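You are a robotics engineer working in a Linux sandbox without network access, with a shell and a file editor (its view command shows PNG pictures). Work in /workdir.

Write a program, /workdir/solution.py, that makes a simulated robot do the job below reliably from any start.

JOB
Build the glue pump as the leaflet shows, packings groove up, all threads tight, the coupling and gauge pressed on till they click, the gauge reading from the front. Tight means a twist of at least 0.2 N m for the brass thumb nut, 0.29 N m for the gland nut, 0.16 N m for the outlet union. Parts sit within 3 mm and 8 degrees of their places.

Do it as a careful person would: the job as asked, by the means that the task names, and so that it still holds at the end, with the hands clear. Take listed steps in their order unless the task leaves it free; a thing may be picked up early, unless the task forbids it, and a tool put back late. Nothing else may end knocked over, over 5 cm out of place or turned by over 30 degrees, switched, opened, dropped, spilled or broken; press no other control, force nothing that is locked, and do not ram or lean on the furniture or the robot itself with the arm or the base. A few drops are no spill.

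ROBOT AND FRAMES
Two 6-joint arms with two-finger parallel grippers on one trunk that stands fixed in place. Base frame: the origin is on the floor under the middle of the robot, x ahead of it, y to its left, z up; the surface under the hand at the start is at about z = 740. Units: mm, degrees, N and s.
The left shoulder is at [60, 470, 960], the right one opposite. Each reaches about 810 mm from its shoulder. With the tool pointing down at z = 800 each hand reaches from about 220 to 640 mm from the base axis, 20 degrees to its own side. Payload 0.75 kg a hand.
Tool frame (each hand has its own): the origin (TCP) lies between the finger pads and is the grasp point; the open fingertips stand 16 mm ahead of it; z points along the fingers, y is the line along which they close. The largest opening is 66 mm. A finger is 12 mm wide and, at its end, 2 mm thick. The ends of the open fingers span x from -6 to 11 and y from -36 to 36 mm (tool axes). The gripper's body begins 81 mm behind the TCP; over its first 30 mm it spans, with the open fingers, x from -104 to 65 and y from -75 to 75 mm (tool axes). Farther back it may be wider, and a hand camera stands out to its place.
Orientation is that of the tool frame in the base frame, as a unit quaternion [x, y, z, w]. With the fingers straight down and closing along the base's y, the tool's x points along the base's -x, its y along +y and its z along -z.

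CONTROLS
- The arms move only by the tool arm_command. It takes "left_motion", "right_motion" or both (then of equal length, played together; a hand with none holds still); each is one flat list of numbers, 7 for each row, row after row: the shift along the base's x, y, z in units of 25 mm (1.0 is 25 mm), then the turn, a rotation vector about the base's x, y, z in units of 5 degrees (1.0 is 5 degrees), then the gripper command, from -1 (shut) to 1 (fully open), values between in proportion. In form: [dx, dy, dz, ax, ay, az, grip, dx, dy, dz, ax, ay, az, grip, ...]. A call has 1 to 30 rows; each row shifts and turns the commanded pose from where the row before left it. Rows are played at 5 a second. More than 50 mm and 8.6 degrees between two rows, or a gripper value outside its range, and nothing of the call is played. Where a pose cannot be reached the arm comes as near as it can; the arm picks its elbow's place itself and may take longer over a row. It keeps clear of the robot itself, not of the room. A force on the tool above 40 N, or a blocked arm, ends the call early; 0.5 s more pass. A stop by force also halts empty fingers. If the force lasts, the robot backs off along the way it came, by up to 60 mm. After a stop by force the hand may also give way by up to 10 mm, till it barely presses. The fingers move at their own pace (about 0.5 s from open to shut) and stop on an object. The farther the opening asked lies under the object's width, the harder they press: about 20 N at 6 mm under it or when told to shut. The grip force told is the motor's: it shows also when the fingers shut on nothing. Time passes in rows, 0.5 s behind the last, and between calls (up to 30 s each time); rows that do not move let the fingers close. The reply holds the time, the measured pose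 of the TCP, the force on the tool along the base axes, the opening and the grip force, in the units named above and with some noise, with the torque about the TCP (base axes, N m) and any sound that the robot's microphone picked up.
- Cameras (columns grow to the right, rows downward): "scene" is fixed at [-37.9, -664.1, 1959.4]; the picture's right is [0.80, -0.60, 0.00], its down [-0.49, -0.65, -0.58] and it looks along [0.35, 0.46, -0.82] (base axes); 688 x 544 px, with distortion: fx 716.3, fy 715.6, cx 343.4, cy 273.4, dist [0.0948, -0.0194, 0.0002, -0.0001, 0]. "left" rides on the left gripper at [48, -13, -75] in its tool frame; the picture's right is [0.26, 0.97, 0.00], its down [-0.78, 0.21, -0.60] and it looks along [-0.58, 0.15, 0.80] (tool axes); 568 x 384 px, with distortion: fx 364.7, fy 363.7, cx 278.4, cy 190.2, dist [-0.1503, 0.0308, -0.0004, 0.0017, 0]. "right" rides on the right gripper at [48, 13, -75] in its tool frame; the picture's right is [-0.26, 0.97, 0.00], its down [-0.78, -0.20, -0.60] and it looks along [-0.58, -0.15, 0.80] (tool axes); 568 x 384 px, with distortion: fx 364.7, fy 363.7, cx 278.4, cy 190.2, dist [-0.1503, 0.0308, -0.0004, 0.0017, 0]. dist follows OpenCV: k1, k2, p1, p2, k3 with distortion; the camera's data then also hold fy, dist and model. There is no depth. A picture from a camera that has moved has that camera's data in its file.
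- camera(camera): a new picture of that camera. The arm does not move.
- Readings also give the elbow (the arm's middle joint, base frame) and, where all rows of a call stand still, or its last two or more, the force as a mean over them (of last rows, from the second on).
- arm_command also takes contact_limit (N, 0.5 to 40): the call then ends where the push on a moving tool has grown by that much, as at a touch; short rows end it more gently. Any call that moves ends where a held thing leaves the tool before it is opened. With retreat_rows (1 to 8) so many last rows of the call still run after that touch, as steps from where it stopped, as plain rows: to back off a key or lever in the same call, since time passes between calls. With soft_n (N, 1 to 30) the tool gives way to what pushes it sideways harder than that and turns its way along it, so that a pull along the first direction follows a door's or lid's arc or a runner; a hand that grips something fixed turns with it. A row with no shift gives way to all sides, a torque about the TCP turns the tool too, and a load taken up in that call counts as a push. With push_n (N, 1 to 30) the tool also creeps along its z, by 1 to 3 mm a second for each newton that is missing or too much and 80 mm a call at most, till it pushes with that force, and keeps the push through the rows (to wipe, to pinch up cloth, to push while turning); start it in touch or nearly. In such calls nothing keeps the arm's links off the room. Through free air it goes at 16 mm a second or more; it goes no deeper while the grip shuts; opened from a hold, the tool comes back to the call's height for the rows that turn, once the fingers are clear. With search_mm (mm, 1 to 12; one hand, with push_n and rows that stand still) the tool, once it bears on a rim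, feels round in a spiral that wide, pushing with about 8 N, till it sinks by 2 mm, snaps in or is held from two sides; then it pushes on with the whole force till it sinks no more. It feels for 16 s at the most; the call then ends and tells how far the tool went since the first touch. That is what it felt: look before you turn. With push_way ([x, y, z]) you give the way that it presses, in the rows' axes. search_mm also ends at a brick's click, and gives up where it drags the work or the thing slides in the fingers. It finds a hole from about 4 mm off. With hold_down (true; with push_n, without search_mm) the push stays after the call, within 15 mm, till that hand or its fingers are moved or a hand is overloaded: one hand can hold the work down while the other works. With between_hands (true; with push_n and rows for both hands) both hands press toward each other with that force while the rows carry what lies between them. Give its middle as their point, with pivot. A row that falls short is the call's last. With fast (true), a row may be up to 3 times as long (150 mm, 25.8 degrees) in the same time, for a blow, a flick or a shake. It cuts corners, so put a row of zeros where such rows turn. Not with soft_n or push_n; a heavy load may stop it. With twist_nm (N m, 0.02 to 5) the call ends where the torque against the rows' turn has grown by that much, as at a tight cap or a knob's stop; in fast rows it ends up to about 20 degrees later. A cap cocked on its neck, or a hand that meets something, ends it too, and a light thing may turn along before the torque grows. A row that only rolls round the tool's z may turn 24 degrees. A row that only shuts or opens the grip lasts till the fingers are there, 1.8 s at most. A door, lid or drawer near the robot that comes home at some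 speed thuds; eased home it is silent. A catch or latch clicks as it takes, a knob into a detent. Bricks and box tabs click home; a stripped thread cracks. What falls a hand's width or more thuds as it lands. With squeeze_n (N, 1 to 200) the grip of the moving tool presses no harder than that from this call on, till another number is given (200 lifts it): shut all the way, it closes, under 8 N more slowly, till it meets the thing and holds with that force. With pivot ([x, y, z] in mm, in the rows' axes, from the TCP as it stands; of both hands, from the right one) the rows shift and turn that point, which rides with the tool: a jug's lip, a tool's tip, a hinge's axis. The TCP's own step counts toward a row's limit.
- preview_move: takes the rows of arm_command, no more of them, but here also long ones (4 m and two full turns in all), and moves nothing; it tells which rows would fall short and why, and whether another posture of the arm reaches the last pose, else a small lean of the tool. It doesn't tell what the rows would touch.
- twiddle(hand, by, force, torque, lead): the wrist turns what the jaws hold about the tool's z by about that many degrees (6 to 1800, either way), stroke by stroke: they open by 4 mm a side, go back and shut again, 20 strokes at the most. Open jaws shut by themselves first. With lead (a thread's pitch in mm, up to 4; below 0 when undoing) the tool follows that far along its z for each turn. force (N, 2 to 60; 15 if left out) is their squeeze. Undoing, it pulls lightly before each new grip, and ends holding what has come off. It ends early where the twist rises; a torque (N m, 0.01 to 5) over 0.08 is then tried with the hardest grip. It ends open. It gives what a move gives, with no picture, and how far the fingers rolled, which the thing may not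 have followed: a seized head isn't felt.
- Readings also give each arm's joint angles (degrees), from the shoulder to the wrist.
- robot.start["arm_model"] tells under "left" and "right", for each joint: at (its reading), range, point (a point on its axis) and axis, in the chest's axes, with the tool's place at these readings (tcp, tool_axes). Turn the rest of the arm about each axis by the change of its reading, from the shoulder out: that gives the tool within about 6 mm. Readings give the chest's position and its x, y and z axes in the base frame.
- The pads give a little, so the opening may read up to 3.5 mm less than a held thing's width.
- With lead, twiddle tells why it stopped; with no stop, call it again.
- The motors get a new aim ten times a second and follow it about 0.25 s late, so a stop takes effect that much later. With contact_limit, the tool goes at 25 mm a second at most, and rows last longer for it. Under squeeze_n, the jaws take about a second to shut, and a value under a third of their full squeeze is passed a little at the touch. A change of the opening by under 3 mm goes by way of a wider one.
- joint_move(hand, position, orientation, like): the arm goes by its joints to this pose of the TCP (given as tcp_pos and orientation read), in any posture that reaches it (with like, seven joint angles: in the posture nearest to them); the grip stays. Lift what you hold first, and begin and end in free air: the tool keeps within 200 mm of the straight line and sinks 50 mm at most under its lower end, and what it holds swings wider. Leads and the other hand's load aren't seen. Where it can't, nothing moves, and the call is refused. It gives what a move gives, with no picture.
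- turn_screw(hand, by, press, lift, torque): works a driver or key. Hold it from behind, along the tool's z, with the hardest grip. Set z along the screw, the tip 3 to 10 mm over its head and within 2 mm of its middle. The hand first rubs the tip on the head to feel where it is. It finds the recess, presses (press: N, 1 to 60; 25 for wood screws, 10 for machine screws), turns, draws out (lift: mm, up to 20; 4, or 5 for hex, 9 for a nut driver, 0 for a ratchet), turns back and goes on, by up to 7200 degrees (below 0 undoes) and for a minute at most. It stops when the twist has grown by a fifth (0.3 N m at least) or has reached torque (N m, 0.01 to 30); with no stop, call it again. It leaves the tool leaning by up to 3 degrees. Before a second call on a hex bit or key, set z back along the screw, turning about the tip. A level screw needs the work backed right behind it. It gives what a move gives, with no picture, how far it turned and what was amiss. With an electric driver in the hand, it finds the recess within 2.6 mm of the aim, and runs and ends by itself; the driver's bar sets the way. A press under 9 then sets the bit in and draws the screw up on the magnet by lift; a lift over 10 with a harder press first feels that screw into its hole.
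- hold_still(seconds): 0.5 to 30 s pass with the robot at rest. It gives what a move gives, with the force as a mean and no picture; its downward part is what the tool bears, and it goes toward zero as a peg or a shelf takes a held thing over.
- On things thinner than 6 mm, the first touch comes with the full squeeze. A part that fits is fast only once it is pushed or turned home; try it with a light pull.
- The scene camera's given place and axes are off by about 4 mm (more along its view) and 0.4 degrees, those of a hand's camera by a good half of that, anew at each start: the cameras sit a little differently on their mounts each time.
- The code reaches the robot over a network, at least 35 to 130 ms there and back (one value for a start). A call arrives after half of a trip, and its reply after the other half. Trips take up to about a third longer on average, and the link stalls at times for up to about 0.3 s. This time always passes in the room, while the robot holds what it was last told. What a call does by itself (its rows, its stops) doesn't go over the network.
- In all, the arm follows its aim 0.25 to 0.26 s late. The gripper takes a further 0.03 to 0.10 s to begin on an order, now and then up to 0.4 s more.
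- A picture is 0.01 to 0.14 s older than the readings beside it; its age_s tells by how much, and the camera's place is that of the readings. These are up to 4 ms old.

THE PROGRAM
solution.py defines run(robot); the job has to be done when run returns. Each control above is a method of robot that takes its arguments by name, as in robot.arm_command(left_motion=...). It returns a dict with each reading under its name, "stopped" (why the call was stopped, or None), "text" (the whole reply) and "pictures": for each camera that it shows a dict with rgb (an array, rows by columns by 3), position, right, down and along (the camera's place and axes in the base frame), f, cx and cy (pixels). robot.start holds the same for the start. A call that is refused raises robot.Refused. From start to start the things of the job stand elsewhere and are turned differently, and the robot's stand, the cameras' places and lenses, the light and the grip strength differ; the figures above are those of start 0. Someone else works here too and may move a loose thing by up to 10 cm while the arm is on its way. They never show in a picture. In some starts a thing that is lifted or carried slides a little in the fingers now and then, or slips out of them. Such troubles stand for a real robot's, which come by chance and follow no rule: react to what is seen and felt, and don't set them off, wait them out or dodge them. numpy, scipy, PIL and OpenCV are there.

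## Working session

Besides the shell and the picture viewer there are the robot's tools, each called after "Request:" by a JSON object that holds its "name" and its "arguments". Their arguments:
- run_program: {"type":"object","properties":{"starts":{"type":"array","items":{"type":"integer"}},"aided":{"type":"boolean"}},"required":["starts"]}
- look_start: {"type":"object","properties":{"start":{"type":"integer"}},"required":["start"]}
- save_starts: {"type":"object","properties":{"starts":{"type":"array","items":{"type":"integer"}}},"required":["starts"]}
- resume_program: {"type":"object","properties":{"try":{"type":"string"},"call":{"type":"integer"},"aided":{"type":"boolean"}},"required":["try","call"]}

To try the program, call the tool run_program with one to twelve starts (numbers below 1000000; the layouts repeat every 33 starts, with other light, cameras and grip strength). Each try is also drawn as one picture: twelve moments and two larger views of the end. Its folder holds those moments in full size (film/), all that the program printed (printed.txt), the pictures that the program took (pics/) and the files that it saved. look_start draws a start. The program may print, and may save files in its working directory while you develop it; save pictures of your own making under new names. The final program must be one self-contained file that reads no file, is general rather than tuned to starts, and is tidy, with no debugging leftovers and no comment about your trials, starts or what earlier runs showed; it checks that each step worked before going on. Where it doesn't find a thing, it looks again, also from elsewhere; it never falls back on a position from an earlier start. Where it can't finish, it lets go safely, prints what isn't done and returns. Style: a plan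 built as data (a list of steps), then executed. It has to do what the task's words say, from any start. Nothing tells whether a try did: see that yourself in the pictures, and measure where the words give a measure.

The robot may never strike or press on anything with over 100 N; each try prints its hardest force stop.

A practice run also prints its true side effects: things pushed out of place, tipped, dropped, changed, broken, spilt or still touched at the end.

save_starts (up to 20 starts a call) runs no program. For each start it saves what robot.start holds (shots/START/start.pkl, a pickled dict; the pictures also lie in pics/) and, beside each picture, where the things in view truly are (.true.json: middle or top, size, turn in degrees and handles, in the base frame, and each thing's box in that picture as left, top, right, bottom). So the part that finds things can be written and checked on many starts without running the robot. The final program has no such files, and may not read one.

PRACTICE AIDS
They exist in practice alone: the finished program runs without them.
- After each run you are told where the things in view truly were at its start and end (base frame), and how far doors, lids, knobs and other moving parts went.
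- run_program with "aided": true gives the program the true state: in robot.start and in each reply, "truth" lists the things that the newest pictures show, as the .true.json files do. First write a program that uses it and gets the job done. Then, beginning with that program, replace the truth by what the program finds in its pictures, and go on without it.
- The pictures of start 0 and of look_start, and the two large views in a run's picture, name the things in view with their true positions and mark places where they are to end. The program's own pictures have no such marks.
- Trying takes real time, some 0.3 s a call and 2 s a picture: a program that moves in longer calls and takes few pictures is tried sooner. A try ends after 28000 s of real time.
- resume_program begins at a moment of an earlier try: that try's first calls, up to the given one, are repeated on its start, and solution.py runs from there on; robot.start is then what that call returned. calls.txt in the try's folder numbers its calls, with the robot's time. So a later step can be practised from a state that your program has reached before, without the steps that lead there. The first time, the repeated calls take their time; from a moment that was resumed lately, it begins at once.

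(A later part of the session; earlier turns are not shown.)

```bash
cd /workdir; cat src/f_job.py
```

```text
from e_hands import *
from functools import partial


# ------------------------------------------------------------------ the job

# at: the part's place in the foot's frame. entries: the heights of its underside at which it starts onto something.
# release: the height at which the fingers leave it. thread: its turns, and the twist that counts as tight.
Step = namedtuple("Step", "kind at entries release put_on fasten thread", defaults=[None, None])

PLAN = [
    Step(SEAT, (0, 0, 20), [26], 20, "seat"),
    Step(LARGE_BALL, (0, 0, 30.5), [36], 32, "lay"),
    Step(CAGE, (0, 0, 28), [49, 36], 28, "seat"),
    Step(CYLINDER, (0, 0, 20), [62], 20, "seat"),
    Step(GASKET, (0, 0, 82), [96], 92.5, "hook"),
    Step(PISTON, (0, 0, 61.5), [96], 61.5, "seat"),
    Step(CASTING, (0, 0, 90), [162, 115], 90, "seat"),
    *[Step(NUT, (x, y, 107.3), [121], 114.5, "slide", "tighten", (6, 0.2)) for x, y, _ in CORNERS],
    Step(RING, (0, 0, 107), [162], 138, "slide"),
    Step(BLUE, (0, 0, 115), [162], 138, "slide"),
    Step(WHITE, (0, 0, 123), [162], 138, "slide"),
    Step(BLUE, (0, 0, 131), [162], 138, "slide"),
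    Step(GLAND, (0, 0, 123), [162], 129, "slide", "tighten", (4, 0.29)),
    Step(COUPLING, (0, 0, 151.5), [162], 155, "slide", "press"),
    Step(SMALL_BALL, (*BOSS_AT[:2], 30), [34], 32.5, "lay"),
    Step(UNION, (*BOSS_AT[:2], 20.5), [44, 34], 25, "slide", "tighten", (3, 0.16)),
    Step(GAUGE, (*NIPPLE_AT[:2], 26), [38], 30, "slide", "press"),
]
SUNKEN = RING, BLUE, WHITE
ATTEMPTS = 9

# The bearings of the hand at the start and the end of a stroke round a part.
Stroke = namedtuple("Stroke", "arm lean first last")


class Job(Hands):
    """Builds the pump, step by step."""

    # placed: the present step's part, once it is on the pump. lost_at: where it got away. turned: how far it is screwed on.
    placed, lost_at, turned = None, None, 0.0

    def place_of(self, step, height, pump=None):
        pump = pump or self.world.pump
        return Body(step.kind, pump.point(*step.at[:2], height), pump.axes)

    def carry_out(self, step):
        goal, pump = self.place_of(step, step.release), self.world.pump
        self.mirages.clear()
        for self.failures in range(ATTEMPTS):
            try:
                if self.failures:
                    self.recover(step, goal)
                if not self.placed:
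                    self.put_on(step, goal)
                if step.fasten:
                    getattr(self, step.fasten)(step)
                self.inspect(step)
                break
            except Trouble as trouble:
                print(f"{step.kind.name}: {trouble}")
                note("TROUBLE", why=trouble)
        else:
            raise Impasse(f"{ATTEMPTS} attempts at the {step.kind.name} failed")
        self.world.parts.remove(self.placed)
        pump.kind, self.placed = pump_of([*pump.kind.pieces, (step.kind, step.at)]), None

    def recover(self, step, goal):
        """Frees the hand. A part that is rightly held for its place stays in it, but is gripped anew now and then."""
        if self.load and self.active.is_empty():
            at = self.active.rates(self.load.held.base)[0]
            if norm((at - goal.base)[:2]) < 8 and self.height() < step.entries[0] + 10 * (step.kind not in SUNKEN):
                self.leave_on_pump(step)
            else:
                self.lost_at = at
        self.back_off()
        if self.load and not (self.load.move.where is goal and self.load.move.grip.holds(self.active.opening) and self.failures % 3):
            self.put_aside()

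    # ---------------------------------------------------------- putting a part on

    def put_on(self, step, goal):
        if not self.load:
            parts, lost = [part for part in self.world.parts if part.kind is step.kind], self.lost_at is not None
            if lost or not parts:
                parts, self.lost_at = [self.search_for(step.kind, self.lost_at if lost else goal.base, FALLEN * lost)], None
            self.fetch(min(parts, key=lambda part: norm(part.base - goal.base)), goal, step.entries[0] + 30 - step.release)
        self.heard.clear()
        getattr(self, step.put_on)(step, *self.aim(step))
        self.leave_on_pump(step)
        self.let_go()

    def leave_on_pump(self, step):
        self.placed, self.turned = self.place_of(step, step.release if step.fasten else step.at[2]), 0.0
        self.world.parts.append(self.placed)

    def aim(self, step):
        """Shows the held part and its place to the camera together: (where to leave it, the axes that hold it upright)."""
        pump, axes, held = self.world.pump, self.load.move.put, self.load.held
        entry, level = self.place_of(step, step.entries[0]).base, spin(heading(axes[:, 1]) - 90)
        near = entry, max(32, step.kind.radius + 16)
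        poses = [(entry + level @ [x, y, z] - axes @ held.base, axes, 1 - norm([x, y, z - 26]) / 200)
                 for x in range(-16, 25, 8) for y in range(-40, 41, 10) for z in (26, 50)]

        def worth(view, others):
            points = view.edges(pump, others, 8, near)[0]
            return 8 * np.sqrt(np.exp(-2 * (norm(points - entry, axis=1) / near[1]) ** 2).sum())

        view = self.look_from(self.active, poses, pump, worth)
        part = self.see_held(view)
        seen = view.fit(pump, [part], 6, (2, 2, 1, 0.01, 0.01, 0.6), near=near)
        goal = self.place_of(step, step.release, seen)
        note("aim", view, seen, part, moved=goal.base - self.place_of(step, step.release).base, yaw=wrap(seen.heading() - pump.heading()))
        if seen.support < 0.2:
            raise Trouble("its place is not to be seen")
        axes = turn(np.degrees(cross(axes @ held.axes[:, 2], UP))) @ axes
        if step.kind.period:
            axes = spin(wrap(goal.heading() - heading(axes @ held.axes[:, 0]), step.kind.period)) @ axes
        return goal.base, axes

    def height(self):
        """How high above the table the held part's underside is."""
        return self.active.rates(self.load.held.base)[0][2] - TABLE

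    def lay(self, step, end, axes):
        """Lowers a ball into its hollow."""
        arm, point = self.active, self.load.held.base
        arm.go(arm.line(end + 12 * UP - axes @ point, axes, 15))
        arm.trim(point, end, 0.6)
        arm.descend(point, end)
        note("laid", **lab_where(self, end))
        if self.height() > step.release + 5:
            raise Trouble("it did not come down into its hollow")

    def enter(self, step, entry, axes):
        """Starts the held part onto what stands under it, jiggling it if it comes to rest on the rim."""
        arm, point, height = self.active, self.load.held.base, entry[2] - TABLE
        passed = max(height - 3.5, step.at[2] + 3.2)
        if self.height() > height + 14:
            arm.go(arm.line(entry + 11 * UP - axes @ point, axes, 15))
        if self.height() > height + 1:
            arm.descend(point, arm.above(point, entry, 4))
            arm.trim(point, entry, 0.4, arc=True)
        note("hover", **lab_where(self, entry))
        arm.sink(max(self.height() - height + 6, 1), point)
        note("sunk", **lab_where(self, entry))
        for width in 1.1, 1.6, 1.6:
            if self.height() > passed:
                if step.kind not in SUNKEN:
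                    arm.sink(2, point)
                arm.wiggle(width, 3.0 * (step.kind is CASTING))
                note("wiggled", **lab_where(self, entry))
        if self.height() > passed:
            raise Trouble("it did not go on")

    def slide(self, step, end, axes):
        """Slides the held part on, down to where the fingers leave it."""
        arm, point = self.active, self.load.held.base
        for height in step.entries:
            self.enter(step, np.r_[end[:2], TABLE + height], axes)
        if self.height() > step.release + 2:
            arm.go(arm.line(end - axes @ point, axes, 5), learn=False)
            note("down", **lab_where(self, end))
        if step.fasten and self.height() > step.release + 3:
            self.settle(end)
        if step.put_on == "slide" and self.height() > step.release + (12 if step.kind in SUNKEN else 5 + self.failures):
            raise Trouble("it stuck on its way down")

    def settle(self, end):
        """Pushes the held part lightly down, and jiggles it if it is still high; tells how high it then was."""
        arm = self.active
        arm.push(self.load.held.base, end, 4)
        note("push", **lab_where(self, end))
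        if self.height() > end[2] - TABLE + 2:
            arm.wiggle(1.1, 3.0 * (self.load.held.kind is CASTING))
            note("wiggled", **lab_where(self, end))
        height = self.height()
        arm.relax()
        return height

    def seat(self, step, end, axes):
        """Slides the held part on till it stands firmly."""
        self.slide(step, end, axes)
        if self.settle(end) > step.release + 3 + 1.5 * self.failures:
            raise Trouble("it did not go right down")

    def hook(self, step, end, axes):
        """Hooks the far side of a ring over a rim, and then draws the held side over it."""
        arm, point, rim, out = self.active, self.load.held.base, np.r_[end[:2], TABLE + step.entries[0]], axes[:, 1]
        tilted = turn(cross(UP, out) * 8) @ axes
        arm.go(arm.line(rim + 8 * UP + 3 * out - tilted @ point, tilted, 15))
        arm.trim(point, rim + 3 * out, 0.5)
        for down, over, turned in (1.5, 3, tilted), (2.5, -2, tilted), (3.5, -2, axes):
            arm.go(arm.line(rim - down * UP + over * out - turned @ point, turned, 2.5), learn=False)
            note("hook", **lab_where(self, rim))
        if self.height() > step.entries[0] + self.failures:
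            raise Trouble("it did not go over the rim")

    # ---------------------------------------------------------- checking it

    def find_on_pump(self, step, arm, axes):
        """The part that was left on the pump, as a close picture shows it."""
        part, pump, sunken = self.placed, self.world.pump, step.kind in SUNKEN
        for swerve in 0, 70, -70:
            view = self.look_at(arm, self.place_of(step, step.release) if sunken else part, spin(swerve) @ axes)
            seen = view.fit(pump, [part], 6, (3, 3, 0.01, 0.01, 0.01, 1.5), near=(part.mark(), 75))
            note("pump", None, seen, moved=seen.base - pump.base, yaw=wrap(seen.heading() - pump.heading()))
            if seen.support > 0.3:
                pump.base[:2], pump.axes = seen.base[:2], spin(seen.heading())
            heights = np.arange(step.release - 3 if sunken else step.at[2], step.release + 14, 3)
            fits = [view.fit(self.place_of(step, height), [pump], doubt=(0.7, 0.7, 3, 3, 3, 2)) for height in heights]
            seen = max(fits, key=lambda fit: fit.support + 0.1 * (abs(fit.base[2] - part.base[2]) < 3))
            if step.kind is GAUGE:
                self.world.find_heading(seen, [view])
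            note("inspect", view, seen, pump, d=seen.base - self.place_of(step, step.at[2]).base, tilt=seen.tilt(), all=lab_fits(fits, step), truth=lab_truth(self.robot, seen))
            if seen.support > (0.48 if step.kind.ball or sunken else 0.27):
                return seen
            if sunken:
                return part
        self.world.parts.remove(part)
        self.placed, self.lost_at = None, part.base
        raise Trouble("it is not in its place")

    def inspect(self, step):
        seen = self.find_on_pump(step, self.active, self.active.pose()[1])
        if seen.base[2] - TABLE - step.at[2] > (11 if step.kind is GASKET else 3.5) + self.failures / 2:
            self.placed.base = seen.base
            if not step.fasten:
                self.placed = None
            raise Trouble("it sits too high")
        if step.kind is GAUGE and abs(wrap(seen.heading() - self.world.pump.heading())) > 4 + self.failures / 2:
            raise Trouble("it does not read from the front")

    # ---------------------------------------------------------- making it fast

    def plan_strokes(self):
        """The widest stroke that a hand, as upright as may be, can make round the part on the pump."""
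        grip, choices = self.turning_grip(3), []
        for lean in LEANS:
            if choices and min(choice[0] for choice in choices) < lean ** 2 / 40 + 20:
                break
            for arm in self.arms:
                costs = self.awkwardness(arm, lean, self.placed, grip, self.bodies(), BEARINGS, 25) + 8 * (arm is not self.active)
                choices += [(np.roll(costs, -index)[:count + 1].max() + 250 / count + lean ** 2 / 40, Stroke(arm, lean, last + 12 * count, last))
                            for index, last in enumerate(BEARINGS) for count in range(2, 16)]
        cost, stroke = min(choices, key=lambda choice: choice[0])
        note("strokes", cost=cost, arm=stroke.arm.name, lean=stroke.lean, first=stroke.first, last=stroke.last)
        return stroke

    def turning_grip(self, x):
        grip = GRIPS[self.placed.kind]
        return Grip(grip.width, grip.height - 0.5, 10, x=x)

    def take_hold(self, step, stroke, grip, ahead=0.0):
        """Looks at the part on the pump and brings the open fingers round it, near the middle of the stroke."""
        middle, part = (stroke.first + stroke.last) / 2, self.placed
        seen = self.find_on_pump(step, stroke.arm, hand_axes(middle, stroke.lean))
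        part.base[:2], part.axes = seen.base[:2], spin(seen.heading())
        self.reach_round(stroke.arm, part, grip, hand_axes(middle + ahead, stroke.lean))
        return seen

    @staticmethod
    def bearing(stroke):
        middle = (stroke.first + stroke.last) / 2
        return middle + wrap(heading(stroke.arm.pose()[1][:, 1]) - 90 - middle)

    def circle(self, stroke, grip, end, stride):
        """Motor angles that take the hand round the part's axis to that bearing."""
        path, start = [stroke.arm.joints], self.bearing(stroke)
        for bearing in np.linspace(start, end, int(abs(end - start) / stride) + 2):
            axes = hand_axes(bearing, stroke.lean)
            path.append(stroke.arm.solve(grip.tool_at(self.placed, axes), axes, path[-1]))
        return np.array(path[1:])

    def centre(self, arm):
        """Shut fingers tell where the part's axis lies between them."""
        position, axes = arm.pose()
        self.placed.base[:2] += axes[:2, 1] * ((position + TIPS * axes[:, 2] - self.placed.base)[:2] @ axes[:2, 1])

    @staticmethod
    def resists(move, path, twist):
        """Makes the move; tells whether that twist ended it."""
        try:
            move(path, twist_nm=twist)
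        except Stopped as stop:
            if "torque" not in str(stop):
                raise
            return True
        return False

    def tighten(self, step):
        """Screws the part down, and on till it withstands more than the twist that is asked for."""
        stroke, tight = self.plan_strokes(), step.thread[1]
        for misses in range(4):
            self.run_down(step, stroke, max(0.6 * tight, 0.1) + 0.025 * misses)
            if self.prove(step, stroke, tight * max(1.2 - 0.04 * misses - 0.1 * self.failures, 1)):
                return
        raise Trouble("it did not come tight")

    def run_down(self, step, stroke, twist):
        """Turns the part stroke by stroke, till the twist rises."""
        arm, part, grip, whole = stroke.arm, self.placed, self.turning_grip(2.5), 360 * step.thread[0]
        descent = (step.release - step.at[2]) / whole
        seen = self.take_hold(step, stroke, grip)
        self.turned = min(self.turned, whole, max((TABLE + step.release + 2.5 - seen.base[2]) / descent, 0))
        while True:
            self.close_on(arm, part, grip)
            self.centre(arm)
            start, stopped = self.bearing(stroke), False
            if self.turned + start - stroke.last < whole - 30:
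                arm.go(self.circle(stroke, grip, stroke.last, 14)[1:], learn=False, fast=True)
            else:
                stopped = self.resists(partial(arm.go, learn=False), self.circle(stroke, grip, stroke.last, 7)[1:], twist)
            self.centre(arm)
            self.turned += start - self.bearing(stroke)
            part.base[2] = TABLE + max(step.release - descent * self.turned, step.at[2])
            note("stroke", turned=self.turned, stopped=stopped, op=arm.opening, d=arm.pose()[0] - grip.tool_at(part, arm.pose()[1]), c=part.base - seen.base, tw=arm.reply[arm.name + "_wrist_torque"][2])
            if stopped or self.turned > whole + 720:
                return self.open_off(arm, part, grip)
            arm.set_grip(grip.open)
            arm.go(self.circle(stroke, grip, stroke.first, 22)[1:], fast=True)

    def prove(self, step, stroke, twist):
        """Turns the part slowly, in the best grip; tells whether it twice withstood that twist. A firmer turn follows."""
        arm, part, grip, stops = stroke.arm, self.placed, self.turning_grip(4), 0
        self.take_hold(step, stroke, grip, 12)
        start = self.bearing(stroke)
        for tries in range(4):
            if tries:
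                arm.set_grip(grip.open)
                arm.go(self.circle(stroke, grip, start, 8)[1:], learn=False)
            self.close_on(arm, part, grip)
            path = self.circle(stroke, grip, start - 24, 2)
            stopped = self.resists(arm.play, arm.aim + path[1:] - path[0], twist if stops < 2 else 1.7 * step.thread[1])
            note("prove", stopped=stopped, limit=twist, rolled=start - self.bearing(stroke), op=arm.opening, tw=arm.reply[arm.name + "_wrist_torque"][2])
            if stops == 2 or stops + stopped < tries:
                break
            stops += stopped
        self.open_off(arm, part, grip)
        return stops == 2

    def clicked(self):
        return [word for word in self.heard if word in ("snap", "pop")][-1:] == ["snap"]

    def press(self, step):
        """Turns the part to its heading and presses it on, harder and harder, till it is heard to click."""
        if self.clicked() and not self.failures:
            return
        stroke, part, grip = self.plan_strokes(), self.placed, self.turning_grip(4)
        arm, seen = stroke.arm, self.take_hold(step, stroke, grip)
        self.close_on(arm, part, grip)
        askew = wrap(seen.heading() - self.world.pump.heading()) if step.kind.period else 0
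        if abs(askew) > 2:
            arm.go(self.circle(stroke, grip, np.clip(self.bearing(stroke) - askew, stroke.last, stroke.first), 3)[1:], learn=False)
        position, axes = arm.pose()
        point = (part.base - position) @ axes * [1, 0, 1]
        for force in [-3] * bool(self.failures) + [4, 7, 10, 14, 18, 23]:
            if not self.clicked():
                arm.push(point, position + axes @ point, force)
                note("press", force=force, d=arm.rates(point)[0] - part.base, heard=list(self.heard))
        arm.relax()
        self.open_off(arm, part, grip)
        if not self.clicked():
            raise Trouble("no click was heard")
        part.base[2] = TABLE + step.at[2]


def run(robot):
    job, left = Job(robot), list(PLAN)
    try:
        job.survey()
        while left:
            job.carry_out(left[0])
            del left[0]
            note("DONE", state=job)
        print("The pump is built.")
    except (Trouble, Impasse) as reason:
        print(f"Stopping: {reason}. Not done: " + ", ".join(step.kind.name for step in left))
    job.withdraw()
```

```bash
cd /workdir; cat src/e_hands.py
```

```text
from d_world import *
from collections import namedtuple
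from itertools import product


# ------------------------------------------------------------------ looking, picking and placing

SURVEY = [(460, 140, 990, -75, 15), (425, 205, 1010, -110, -20), (275, 210, 1005, -75, -15), (270, 110, 1000, -15, -15),
          (290, 390, 1025, -20, -20), (325, 405, 955, 75, -10), (500, 400, 990, 70, -15), (385, 460, 1000, 25, -10),
          (510, 480, 1000, -45, -15), (520, 310, 1005, -15, 15)]
PARK = (310, 420, 1040, -15, 0)
TIPS = 16.0
BEARINGS = np.arange(0, 360, 12)
LEANS = (0, 8, -12, 15, 22, 29, 36, 43, 50, 57)
KNOCKED, FALLEN = 160, 180


def into_body(arm, joints):
    """How far each point of the hand lies behind, and below, the edge of the room that the robot keeps round its body."""
    position, axes, _ = arm.forward(joints)
    x, y, z = (position + hand_points(WIDEST) @ axes.T).T
    return np.array([183 - x, np.where(abs(abs(y) - 470) < 130, 940, 840) - z])


class Grip:
    """How an upright part is held: its width there, and the fingertips' height above its underside."""

    def __init__(self, width, height, spare=14.0, squeeze=200, x=3.5, y=0.0):
        self.width, self.height, self.open, self.squeeze = width, height, min(width + spare, WIDEST), squeeze
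        self.x, self.y = x, y

    def holds(self, opening):
        return max(self.width - 4, 2) < opening < self.width + 2.5

    def tool_at(self, body, axes):
        """Where the tool stands with the lowest corner of its tips at the grip's height."""
        lean = -axes[2, 0]
        return body.base + (self.height + 4.7 * abs(lean) - 4.5 * lean ** 2) * UP - axes @ [self.x + 4.5 * lean, self.y, TIPS]


class TurningGrip(Grip):
    """How a part that has fallen over is held: across its axis, at that height on it."""

    def tool_at(self, body, axes):
        tips = body.point(0, 0, self.height) + 3 * axes[:, 2]
        tips[2] = max(tips[2], TABLE + 1.5 + 4.7 * abs(axes[2, 0]))
        return tips - axes @ [4.4, 0, TIPS]


GRIPS = {SEAT: Grip(30, 9), LARGE_BALL: Grip(19, 6), CAGE: Grip(37, 22), CYLINDER: Grip(44, 65),
         GASKET: Grip(4.8, 3.5, squeeze=6, x=4.4, y=25), PISTON: Grip(12, 80), CASTING: Grip(36, 26), NUT: Grip(27, 6.5),
         RING: Grip(26, 2), BLUE: Grip(26, 2), WHITE: Grip(26, 2), GLAND: Grip(46, 9), COUPLING: Grip(22, 8),
         SMALL_BALL: Grip(14, 4), UNION: Grip(30, 18.5), GAUGE: Grip(44, 18)}
TURNING_GRIPS = {kind: TurningGrip(grip.width, kind.height / 2) for kind, grip in GRIPS.items()}
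TURNING_GRIPS.update({CYLINDER: TurningGrip(47.5, 38, 18), PISTON: TurningGrip(12, 36), NUT: TurningGrip(27, 10),
                      COUPLING: TurningGrip(22, 10), UNION: TurningGrip(30, 17), GAUGE: TurningGrip(44, 21)})

# take, put: the tool's axes at both ends. where: the part as it is to be put.
Move = namedtuple("Move", "arm grip take put where")
# part: as it stood when it was taken. held: the same in the tool's frame.
Load = namedtuple("Load", "move part held")


class Hands:
    """The two arms at the table."""

    def __init__(self, robot):
        self.robot, self.heard = robot, []
        self.arms = [Arm(robot, name, self.heard) for name in ("left", "right")]
        self.world = World(self.arms)
        self.active, self.load, self.views, self.mirages = None, None, {}, []
        self.failures, self.random = 0, np.random.default_rng(0)

    def look(self, arm):
        reply = self.robot.camera(camera=arm.name)
        arm.listen(reply)
        self.views[arm] = View(arm, reply["pictures"][arm.name])
        return self.views[arm]

    @staticmethod
    def listed_pose(arm, x, y, z, bearing, lean):
        side = np.sign(arm.shoulder[1])
        return np.array([x, side * y, z], float), hand_axes(side * bearing, lean)

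    def survey(self):
        """Looks over the whole table, and once more from other places if a part is missing."""
        views, sightings = [], []
        for arm in self.arms:
            arm.regain_aim()
        self.arms[1].go(self.arms[1].swing(*self.listed_pose(self.arms[1], *PARK)))
        for shift in (0, 0, 0, 0, 0), (-15, 35, -25, 22, -3):
            for arm in self.arms:
                for pose in SURVEY:
                    try:
                        arm.go(arm.swing(*self.listed_pose(arm, *np.add(pose, shift))), rest=2)
                    except Stopped:
                        arm.regain_aim()
                    views.append(self.look(arm))
                    sightings += sightings_in(views[-1], [*LOOSE, FOOT])
                arm.go(arm.swing(*self.listed_pose(arm, *PARK)))
            if self.world.take_stock(views, sightings):
                break
        note("survey", views=len(views), found=len(self.world.parts), wall=self.world.wall)
        if not self.world.pump:
            raise Impasse("the pump foot was not found")

    def bodies(self, but=None):
        return [body for body in self.world.parts if body is not but]

    # ---------------------------------------------------------- getting about

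    def hull(self, opening):
        """Points over the hand and what it holds, in the tool's frame."""
        if not self.load:
            return hand_points(round(opening))
        held = self.load.held
        rims = np.vstack([[x, y, z] + radius * CIRCLE for x, y, radius, top in held.kind.columns() for z in (0, top)])
        return np.vstack([hand_points(round(opening)), held.base + rims @ held.axes.T])

    def park(self):
        if self.active:
            self.travel(self.active, *self.listed_pose(self.active, *PARK), WIDEST)
            self.active = None

    def travel(self, arm, position, axes, opening=None, rest=1):
        """Goes up, across and down again. A load is carried no higher than it has to be."""
        if arm is not self.active:
            self.park()
        self.active = arm
        points, pillars = self.hull(max(arm.opening, opening or 0)), pillars_of(self.bodies())

        def clear_height(joints):
            hull, (behind, below) = arm.hull(joints, points), into_body(arm, joints)
            aside, over = gaps_between(hull, pillars, 22, 1e3)
            return arm.truly(joints)[0][2] + max(TABLE + 32 - hull[:, 2].min(), 20 - over[aside < 22].min(initial=1e3),
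                                                 below[behind > 2].max(initial=-1e3) + 5)

        (at, turned), height = arm.pose(), clear_height(arm.joints)
        if at[2] < height - 8:
            arm.go(arm.line(arm.within_reach(np.r_[at[:2], height], turned), turned, 25), rest=0, learn=False)
        if not arm.sure:
            arm.regain_aim()
        arm.grip = arm.grip if opening is None else opening
        track = self.track(arm, position, axes, points)
        poses = [arm.truly(joints)[:2] for joints in track]
        along = np.cumsum([0] + [norm((b[0] - a[0])[:2]) + norm(turn_between(a[1], b[1])) for a, b in zip(poses, poses[1:])])
        heights, levels = np.array([clear_height(joints) for joints in track]), np.array([at[2] for at, _ in poses])
        if self.load:
            levels[1:-1] = TABLE
        else:
            levels = np.maximum(levels, np.minimum(levels + np.minimum(along, along[-1] - along) / 2, TABLE + 145))
        heights = (np.maximum(heights, levels) - 1.2 * np.maximum(abs(along - along[:, None]) - 20, 0)).max(1)
        path = [arm.solve(arm.within_reach(np.r_[at[:2], height], turned), turned, joints)
                for (at, turned), height, joints in zip(poses, heights, track)]
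        arm.go(path[int(heights[0] < levels[0] + 8):] + arm.line(position, axes, 25, path[-1]), rest)

    def track(self, arm, position, axes, points):
        """Motor angles for the way across: direct, or else drawn back from the wall and the leaflet."""
        track = [arm.joints] + arm.swing(position, axes)
        room = [self.world.room(arm.hull(joints, points)) for joints in track]
        if min(room) < min(room[0], room[-1], 33) - 3:
            (at, turned), limits = arm.pose(), np.array([450, self.world.wall - 150, 2000])
            track = [arm.joints] + arm.line(np.minimum(at, limits), turned, 38)
            track += arm.swing(np.minimum(position, limits), axes, track[-1])
            track += arm.line(position, axes, 38, track[-1])
        return track

    # ---------------------------------------------------------- choosing a hold

    def awkwardness(self, arm, lean, body, grip, bodies, bearings, rise=40.0):
        """For each of the bearings, what speaks against holding the body so; 100 is too much."""
        points, costs = hand_points(round(grip.open)), np.full(len(bearings), 1000.0)
        pillars = pillars_of(bodies)
        pillars = pillars[norm(pillars[:, :2] - body.base[:2], axis=1) > 4]
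        for index, bearing in enumerate(bearings):
            axes = hand_axes(bearing, lean)
            position = grip.tool_at(body, axes)
            wrist = position - WRIST * axes[:, 2] - arm.shoulder
            stretch = max(norm(wrist), norm(wrist + rise * UP))
            if stretch < REACH + 8 and norm(wrist[:2]) > 130:
                try:
                    joints = arm.solve(position, axes)
                except Trouble:
                    continue
                margin = np.minimum(joints - arm.limits[:, 0], arm.limits[:, 1] - joints)
                costs[index] = (max(stretch - 530, 0) ** 2 / 100 + (np.maximum(25 - margin, 0) ** 2).sum() / 4
                                + max(28 - joints[4], 0) ** 2 / 3 + max(into_body(arm, joints).min(0).max() + 6, 0) ** 2
                                + abs(joints[5]) / 50 + abs(joints[3]) / 10
                                + self.world.crowding(arm.hull(joints, points), pillars))
        return costs + 4 * min(self.failures, 4) * self.random.random(len(costs))

    @staticmethod
    def best_leg(kind, take, put):
        """The cheapest pair of bearings that leaves the part turned as wanted: (cost, to take, to put)."""
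        total = take[:, None] + put + 1e4 * ((BEARINGS[:, None] - BEARINGS) % (kind.period or 12) != 0)
        first, second = np.unravel_index(total.argmin(), total.shape)
        return total.min(), BEARINGS[first], BEARINGS[second]

    def plan_move(self, part, goal, rise):
        """How to bring an upright part to goal, or first to a free spot from which that is easier."""
        kind, grip, bodies = part.kind, GRIPS[part.kind], self.bodies(part)
        take, put, choices = {}, {}, []
        for lean in LEANS:
            if choices and min(choice[0][0] for choice in choices) < min(lean ** 2 / 30, lean ** 2 / 125 + 25):
                break
            for way in ((arm, lean) for arm in self.arms):
                take[way] = self.awkwardness(*way, part, grip, bodies, part.heading() + BEARINGS) + lean ** 2 / 125
                put[way] = self.awkwardness(*way, goal, grip, bodies, goal.heading() + BEARINGS, rise) + lean ** 2 / 40
                choices.append((self.best_leg(kind, take[way], put[way]), way, goal))
        leg, way, where = min(choices, key=lambda choice: choice[0])
        giver, taker = min(take, key=lambda way: take[way].min()), min(put, key=lambda way: put[way].min())
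        least = leg[0] - 25
        if take[giver].min() + put[taker].min() < least:
            for spot in self.world.free_spots(part, 35, giver, taker):
                down, up = (self.awkwardness(*way, Body(kind, spot), grip, bodies, BEARINGS) for way in (giver, taker))
                for steps in range(len(BEARINGS) if kind.period else 1):
                    first = self.best_leg(kind, take[giver], np.roll(down, -steps))
                    total = first[0] + self.best_leg(kind, np.roll(up, -steps), put[taker])[0]
                    if total < least:
                        least, leg, way, where = total, first, giver, Body(kind, spot, spin(BEARINGS[steps]))
        note("plan", kind=kind.name, arm=way[0].name, lean=way[1], cost=leg[0], relay=None if where is goal else where.base)
        if leg[0] > 500:
            raise Impasse(f"no hand can move the {kind.name} to its place")
        return Move(way[0], grip, hand_axes(part.heading() + leg[1], way[1]), hand_axes(where.heading() + leg[2], way[1]), where)

    def plan_turn(self, part):
        """How to bring a part that has fallen over nearer to standing: the hand leans one way to take it, the other to put it."""
        kind, grip, bodies, choices = part.kind, TURNING_GRIPS[part.kind], self.bodies(part), []

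        def costs(arm, side, change, body, headings):
            return self.awkwardness(arm, 7 + side * change / 2, body, grip, bodies, headings + 90 - 90 * side)

        headings = BEARINGS if part.tilt() > 160 else np.array([part.heading()])
        for arm, rest in product(self.arms, kind.rests()):
            change = np.clip(part.tilt() - rest[0], 0, 92)
            takes = {side: costs(arm, side, -change, part, headings) for side in (1, -1)}
            if not -10 < part.tilt() - rest[0] < 105 or rest[0] > 160 or min(map(min, takes.values())) > 500:
                continue
            for spot in self.world.free_spots(part, 60, (arm, 0)):
                body, onward = resting(kind, rest, 0, spot), 0
                if rest[0]:
                    onward = 30 + np.min([costs(*way, -min(rest[0], 92), body, BEARINGS) for way in product(self.arms, (1, -1))], 0)
                for side, take in takes.items():
                    put = costs(arm, side, change, body, BEARINGS) + onward
                    first, second, back = headings[take.argmin()], BEARINGS[put.argmin()], 90 - 90 * side
                    choices.append((take.min() + put.min(), Move(arm, grip, hand_axes(first + back, 7 - side * change / 2),
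                                    hand_axes(second + back, 7 + side * change / 2), resting(kind, rest, second, spot))))
        cost, move = min(choices, key=lambda choice: choice[0], default=(1e4, None))
        note("turn", kind=kind.name, cost=cost, tilt=part.tilt(), to=move and (move.arm.name, round(move.where.tilt()), move.where.base, round(move.take[2, 0], 2)))
        if cost > 800:
            raise Impasse(f"no hand can stand the {kind.name} up again")
        return move

    # ---------------------------------------------------------- looking closely

    def look_from(self, arm, poses, body, worth):
        """Takes a picture of the body from the best of these (position, axes, merit); worth rates what each would show."""
        opening = arm.opening if self.load else WIDEST
        view, points = self.views[arm].imagined(arm.joints, opening), self.hull(opening)
        pillars, choices = pillars_of(self.bodies(body) + [body]), []
        near = [other for other in self.bodies(body) if norm((other.base - body.base)[:2]) < other.kind.radius + other.kind.height]
        for wanted, axes, merit in poses:
            position = arm.within_reach(wanted, axes)
            try:
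                joints = arm.solve(position, axes)
            except Trouble:
                continue
            held = [self.in_world(self.load.held, position, axes)] if self.load else []
            margin = np.minimum(joints - arm.limits[:, 0], arm.limits[:, 1] - joints).min()
            choices.append((merit * worth(view.imagined(joints, opening), near + held) - max(10 - margin, 0) ** 2
                            - self.world.crowding(arm.hull(joints, points), pillars) - max(20 - joints[4], 0) ** 2
                            - max(into_body(arm, joints).min(0).max() + 4, 0) ** 2, position, axes))
        if not choices:
            raise Trouble(f"the {arm.name} hand cannot look at the {body.kind.name}")
        self.travel(arm, *max(choices, key=lambda choice: choice[0])[1:], None if self.load else WIDEST, rest=2)
        return self.look(arm)

    def look_at(self, arm, body, axes):
        """Takes a close, steep picture of the body, if that can be with the tool turned like these axes."""
        spot, turns = np.r_[body.middle()[:2], body.columns()[:, 3].max()], [(axes, 1)]
        if axes[2, 0] < -0.2:
            outward = heading(spot - arm.shoulder)
            turns += [(hand_axes(heading(axes[:, 1]) - 90), 0.9)]
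            turns += [(hand_axes(outward, lean) @ spin(roll), 0.75) for lean in (20, 42) for roll in (-150, 150)]
        poses = [(spot + turned @ [max(22, body.kind.radius) + x, y, -z], turned, merit * (1 - np.hypot(x, y) / 150))
                 for turned, merit in turns for x in (-20, 0, 20) for y in (-20, 0, 20) for z in (50, 75, 105, 140)]

        def worth(view, others):
            sight = view.eye - spot
            return 700 * view.edges(body, others, 8)[3] * max(sight[2], 0) ** 1.5 / norm(sight) ** 2

        return self.look_from(arm, poses, body, worth)

    def vantages(self, spot):
        """Places from which to look for something near that spot, and then anywhere."""
        arm = min(self.arms, key=lambda arm: norm(spot - arm.shoulder))
        for swerve, back, height in (0, 70, 980), (-70, 110, 990), (70, 110, 990), (0, 190, 1010), (0, 0, 1000):
            axes = hand_axes(heading(spot - arm.shoulder) + swerve, -12)
            position = np.r_[np.clip(spot[:2] + back * axes[:2, 0], [260, -600], [500, self.world.wall - 140]), height]
            yield arm, arm.within_reach(position, axes), axes
        for arm in sorted(self.arms, key=lambda other: other is not arm):
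            for pose in SURVEY:
                yield arm, *self.listed_pose(arm, *pose)

    def search_for(self, kind, spot, unrest):
        """Finds a part that is no longer where it was, however it lies."""
        for vantage in self.vantages(spot):
            self.travel(*vantage, WIDEST, rest=2)
            view = self.look(vantage[0])
            found = [view.lying_at(kind, stray, self.bodies(), 8 + kind.height / 4, kind.rests(max(unrest, KNOCKED)))
                     for stray in self.world.strays(view)]
            found = [body for body in found if view.has_colour(body)]
            found += [view.fit(Body(kind, sighting.place()), self.bodies()) for sighting in sightings_in(view, [*LOOSE, FOOT])
                      if sighting.kind is kind and sighting.merit > 0.2]
            note("search", view, *found, ev=[round(body.evidence) for body in found])
            taken = self.mirages + [body.middle() for body in self.bodies()]
            found = [body for body in found if (body.support > 0.45 or body.evidence > 35) and body.shown > 0.6
                     and all(norm(body.middle() - other) > 10 for other in taken)]
            if found:
                part = max(found, key=lambda body: body.evidence * (1 + 0.3 * (body.tilt() < 25)))
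                part.unrest = max(unrest, KNOCKED * (part.tilt() > 25))
                if part.tilt() < 25:
                    self.world.find_heading(part, [view])
                self.world.parts.append(part)
                return part
        doubtful, self.mirages = self.mirages, []
        raise (Trouble if doubtful else Impasse)(f"the {kind.name} was not found")

    def see_closely(self, arm, part, axes):
        """The part as a close picture shows it."""
        view, kind = self.look_at(arm, part, axes), part.kind
        seen = view.fit(part, self.bodies(part), reach=8)
        if len(kind.rests(part.unrest)) > 1:
            sight, ground = part.middle() - view.eye, self.world.ground(part.middle())
            spot = view.eye + sight * (ground - view.eye)[2] / sight[2]
            seen = view.lying_at(kind, spot, self.bodies(part), 10, kind.rests(part.unrest))
            if not 25 < seen.tilt() < 160:
                seen.axes = spin(part.heading() - seen.heading()) @ seen.axes
        if kind is GAUGE and seen.tilt() < 25:
            self.world.find_heading(seen, [view])
        note("pick", view, seen, moved=seen.base - part.base, yaw=seen.heading(), tilt=seen.tilt(), truth=lab_truth(self.robot, seen))
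        return seen

    # ---------------------------------------------------------- taking and leaving

    def fetch(self, part, goal, rise):
        """Takes the part so that it can be put at goal, first standing it up or handing it over if need be."""
        for _ in range(12):
            move = self.plan_turn(part) if part.tilt() > 25 else self.plan_move(part, goal, rise)
            seen = self.see_closely(move.arm, part, move.take)
            if seen.support < (0.4 if part.kind.ball else 0.28) - 0.01 * self.failures:
                self.world.parts.remove(part)
                self.mirages.append(part.middle())
                part = self.search_for(part.kind, part.base, part.unrest)
                continue
            turned, tipped = wrap(seen.heading() - part.heading()), seen.tilt() - part.tilt()
            part.base, part.axes = seen.base, seen.axes
            if abs(turned) < 12 and abs(tipped) < 12:
                self.pick(part, move._replace(take=spin(turned) @ move.take))
                if move.where is goal:
                    return
                self.set_down(move.where, move.put)
        raise Trouble(f"the {part.kind.name} could not be picked up")

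    def reach_round(self, arm, part, grip, axes):
        """Brings the open fingers down on both sides of the part."""
        position = grip.tool_at(part, axes)
        self.travel(arm, np.r_[position[:2], part.columns()[:, 3].max() + 11 - (axes @ [grip.x, 0, TIPS])[2]], axes, grip.open)
        arm.trim(np.zeros(3), position, 0.9)
        arm.descend(np.zeros(3), position)

    @staticmethod
    def close_on(arm, part, grip):
        arm.set_grip(0, squeeze_n=grip.squeeze)
        if not grip.holds(arm.opening):
            raise Trouble(f"the fingers did not close on the {part.kind.name}")

    @staticmethod
    def open_off(arm, part, grip):
        position, axes = arm.pose()
        arm.set_grip(grip.width + 10)
        arm.lift(max(part.columns()[:, 3].max() + 12 - (position + TIPS * axes[:, 2])[2], 12), 15, learn=False)

    def pick(self, part, move):
        arm, unrest, part.unrest = move.arm, part.unrest, max(part.unrest, KNOCKED)
        self.reach_round(arm, part, move.grip, move.take)
        position, turned = arm.pose()
        self.close_on(arm, part, move.grip)
        note("grip", opening=arm.opening, force=arm.reply[arm.name + "_finger_force"], miss=position - move.grip.tool_at(part, move.take))
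        part.unrest, base = unrest, (part.base - position) @ turned * [1, 0, 1] + [0, move.grip.y, 0]
        self.world.parts.remove(part)
        self.load = Load(move, part, Body(part.kind, base, turned.T @ part.axes))
        arm.lift(32, 12)

    def set_down(self, where, axes):
        arm, part, point = self.active, self.load.part, self.load.held.base
        self.travel(arm, where.base + 14 * UP - axes @ point, axes)
        arm.descend(point, where.base + 0.5 * UP)
        part.base, part.axes = where.base, where.axes
        self.world.parts.append(part)
        self.let_go()

    def put_aside(self):
        """Sets the load down on a free spot of the table, lying as it did when it was taken."""
        (arm, grip, take, _, _), part, _ = self.load
        lean, rest = np.degrees(np.arcsin(-take[2, 0])), min(part.kind.rests(), key=lambda rest: abs(rest[0] - part.tilt()))
        choices = [(cost, bearing, spot) for spot in self.world.free_spots(part, 35, (arm, lean)) for cost, bearing in
                   zip(self.awkwardness(arm, lean, resting(part.kind, rest, 0, spot), grip, self.bodies(), BEARINGS), BEARINGS)]
        if not choices:
            raise Trouble("there is no free spot on the table")
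        _, bearing, spot = min(choices, key=lambda choice: choice[0])
        facing = part.heading() + bearing - heading(take[:, 1]) + 90
        self.set_down(resting(part.kind, rest, facing, spot), hand_axes(bearing, lean))

    def back_off(self):
        """Opens fingers that carry nothing, and rises a little."""
        arm = self.active
        if arm:
            self.load = None if arm.is_empty() else self.load
            if arm.grip == 0 and not self.load:
                arm.set_grip(arm.opening + 10)
            arm.lift(15, 5, learn=False)

    def withdraw(self):
        """Leaves the hands empty and clear of the work."""
        for self.failures in range(3):
            try:
                if self.failures or self.load or self.active and self.active.grip == 0:
                    self.back_off()
                if self.load:
                    self.put_aside()
                return self.park()
            except Trouble as trouble:
                print(f"While withdrawing: {trouble}")

    def let_go(self):
        (move, _, held), self.load = self.load, None
        self.open_off(move.arm, self.in_world(held, *move.arm.pose()), move.grip)

    @staticmethod
    def in_world(held, position, axes):
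        return Body(held.kind, position + axes @ held.base, axes @ held.axes)

    def see_held(self, view):
        """Learns from the picture how the part sits in the fingers."""
        held = self.load.held
        doubt = (1.5, 0.3, 1, 0.01, 0.01, 0.01) if held.kind.ball else (2, 1.5, 1, 1, 3, 3)
        seen = view.fit(self.in_world(held, view.at, view.hand), reach=3, doubt=doubt, frame=view.hand)
        if held.kind is GAUGE:
            seen.axes = spin(wrap(np.argmax(view.needle(seen)) - NEEDLE - seen.heading())) @ seen.axes
        base, axes = (seen.base - view.at) @ view.hand, view.hand.T @ seen.axes
        note("held", view, seen, moved=base - held.base, tilt=turn_between(held.axes, axes))
        if seen.support > 0.28:
            held.base, held.axes = base, axes
        return self.in_world(held, view.at, view.hand)
```

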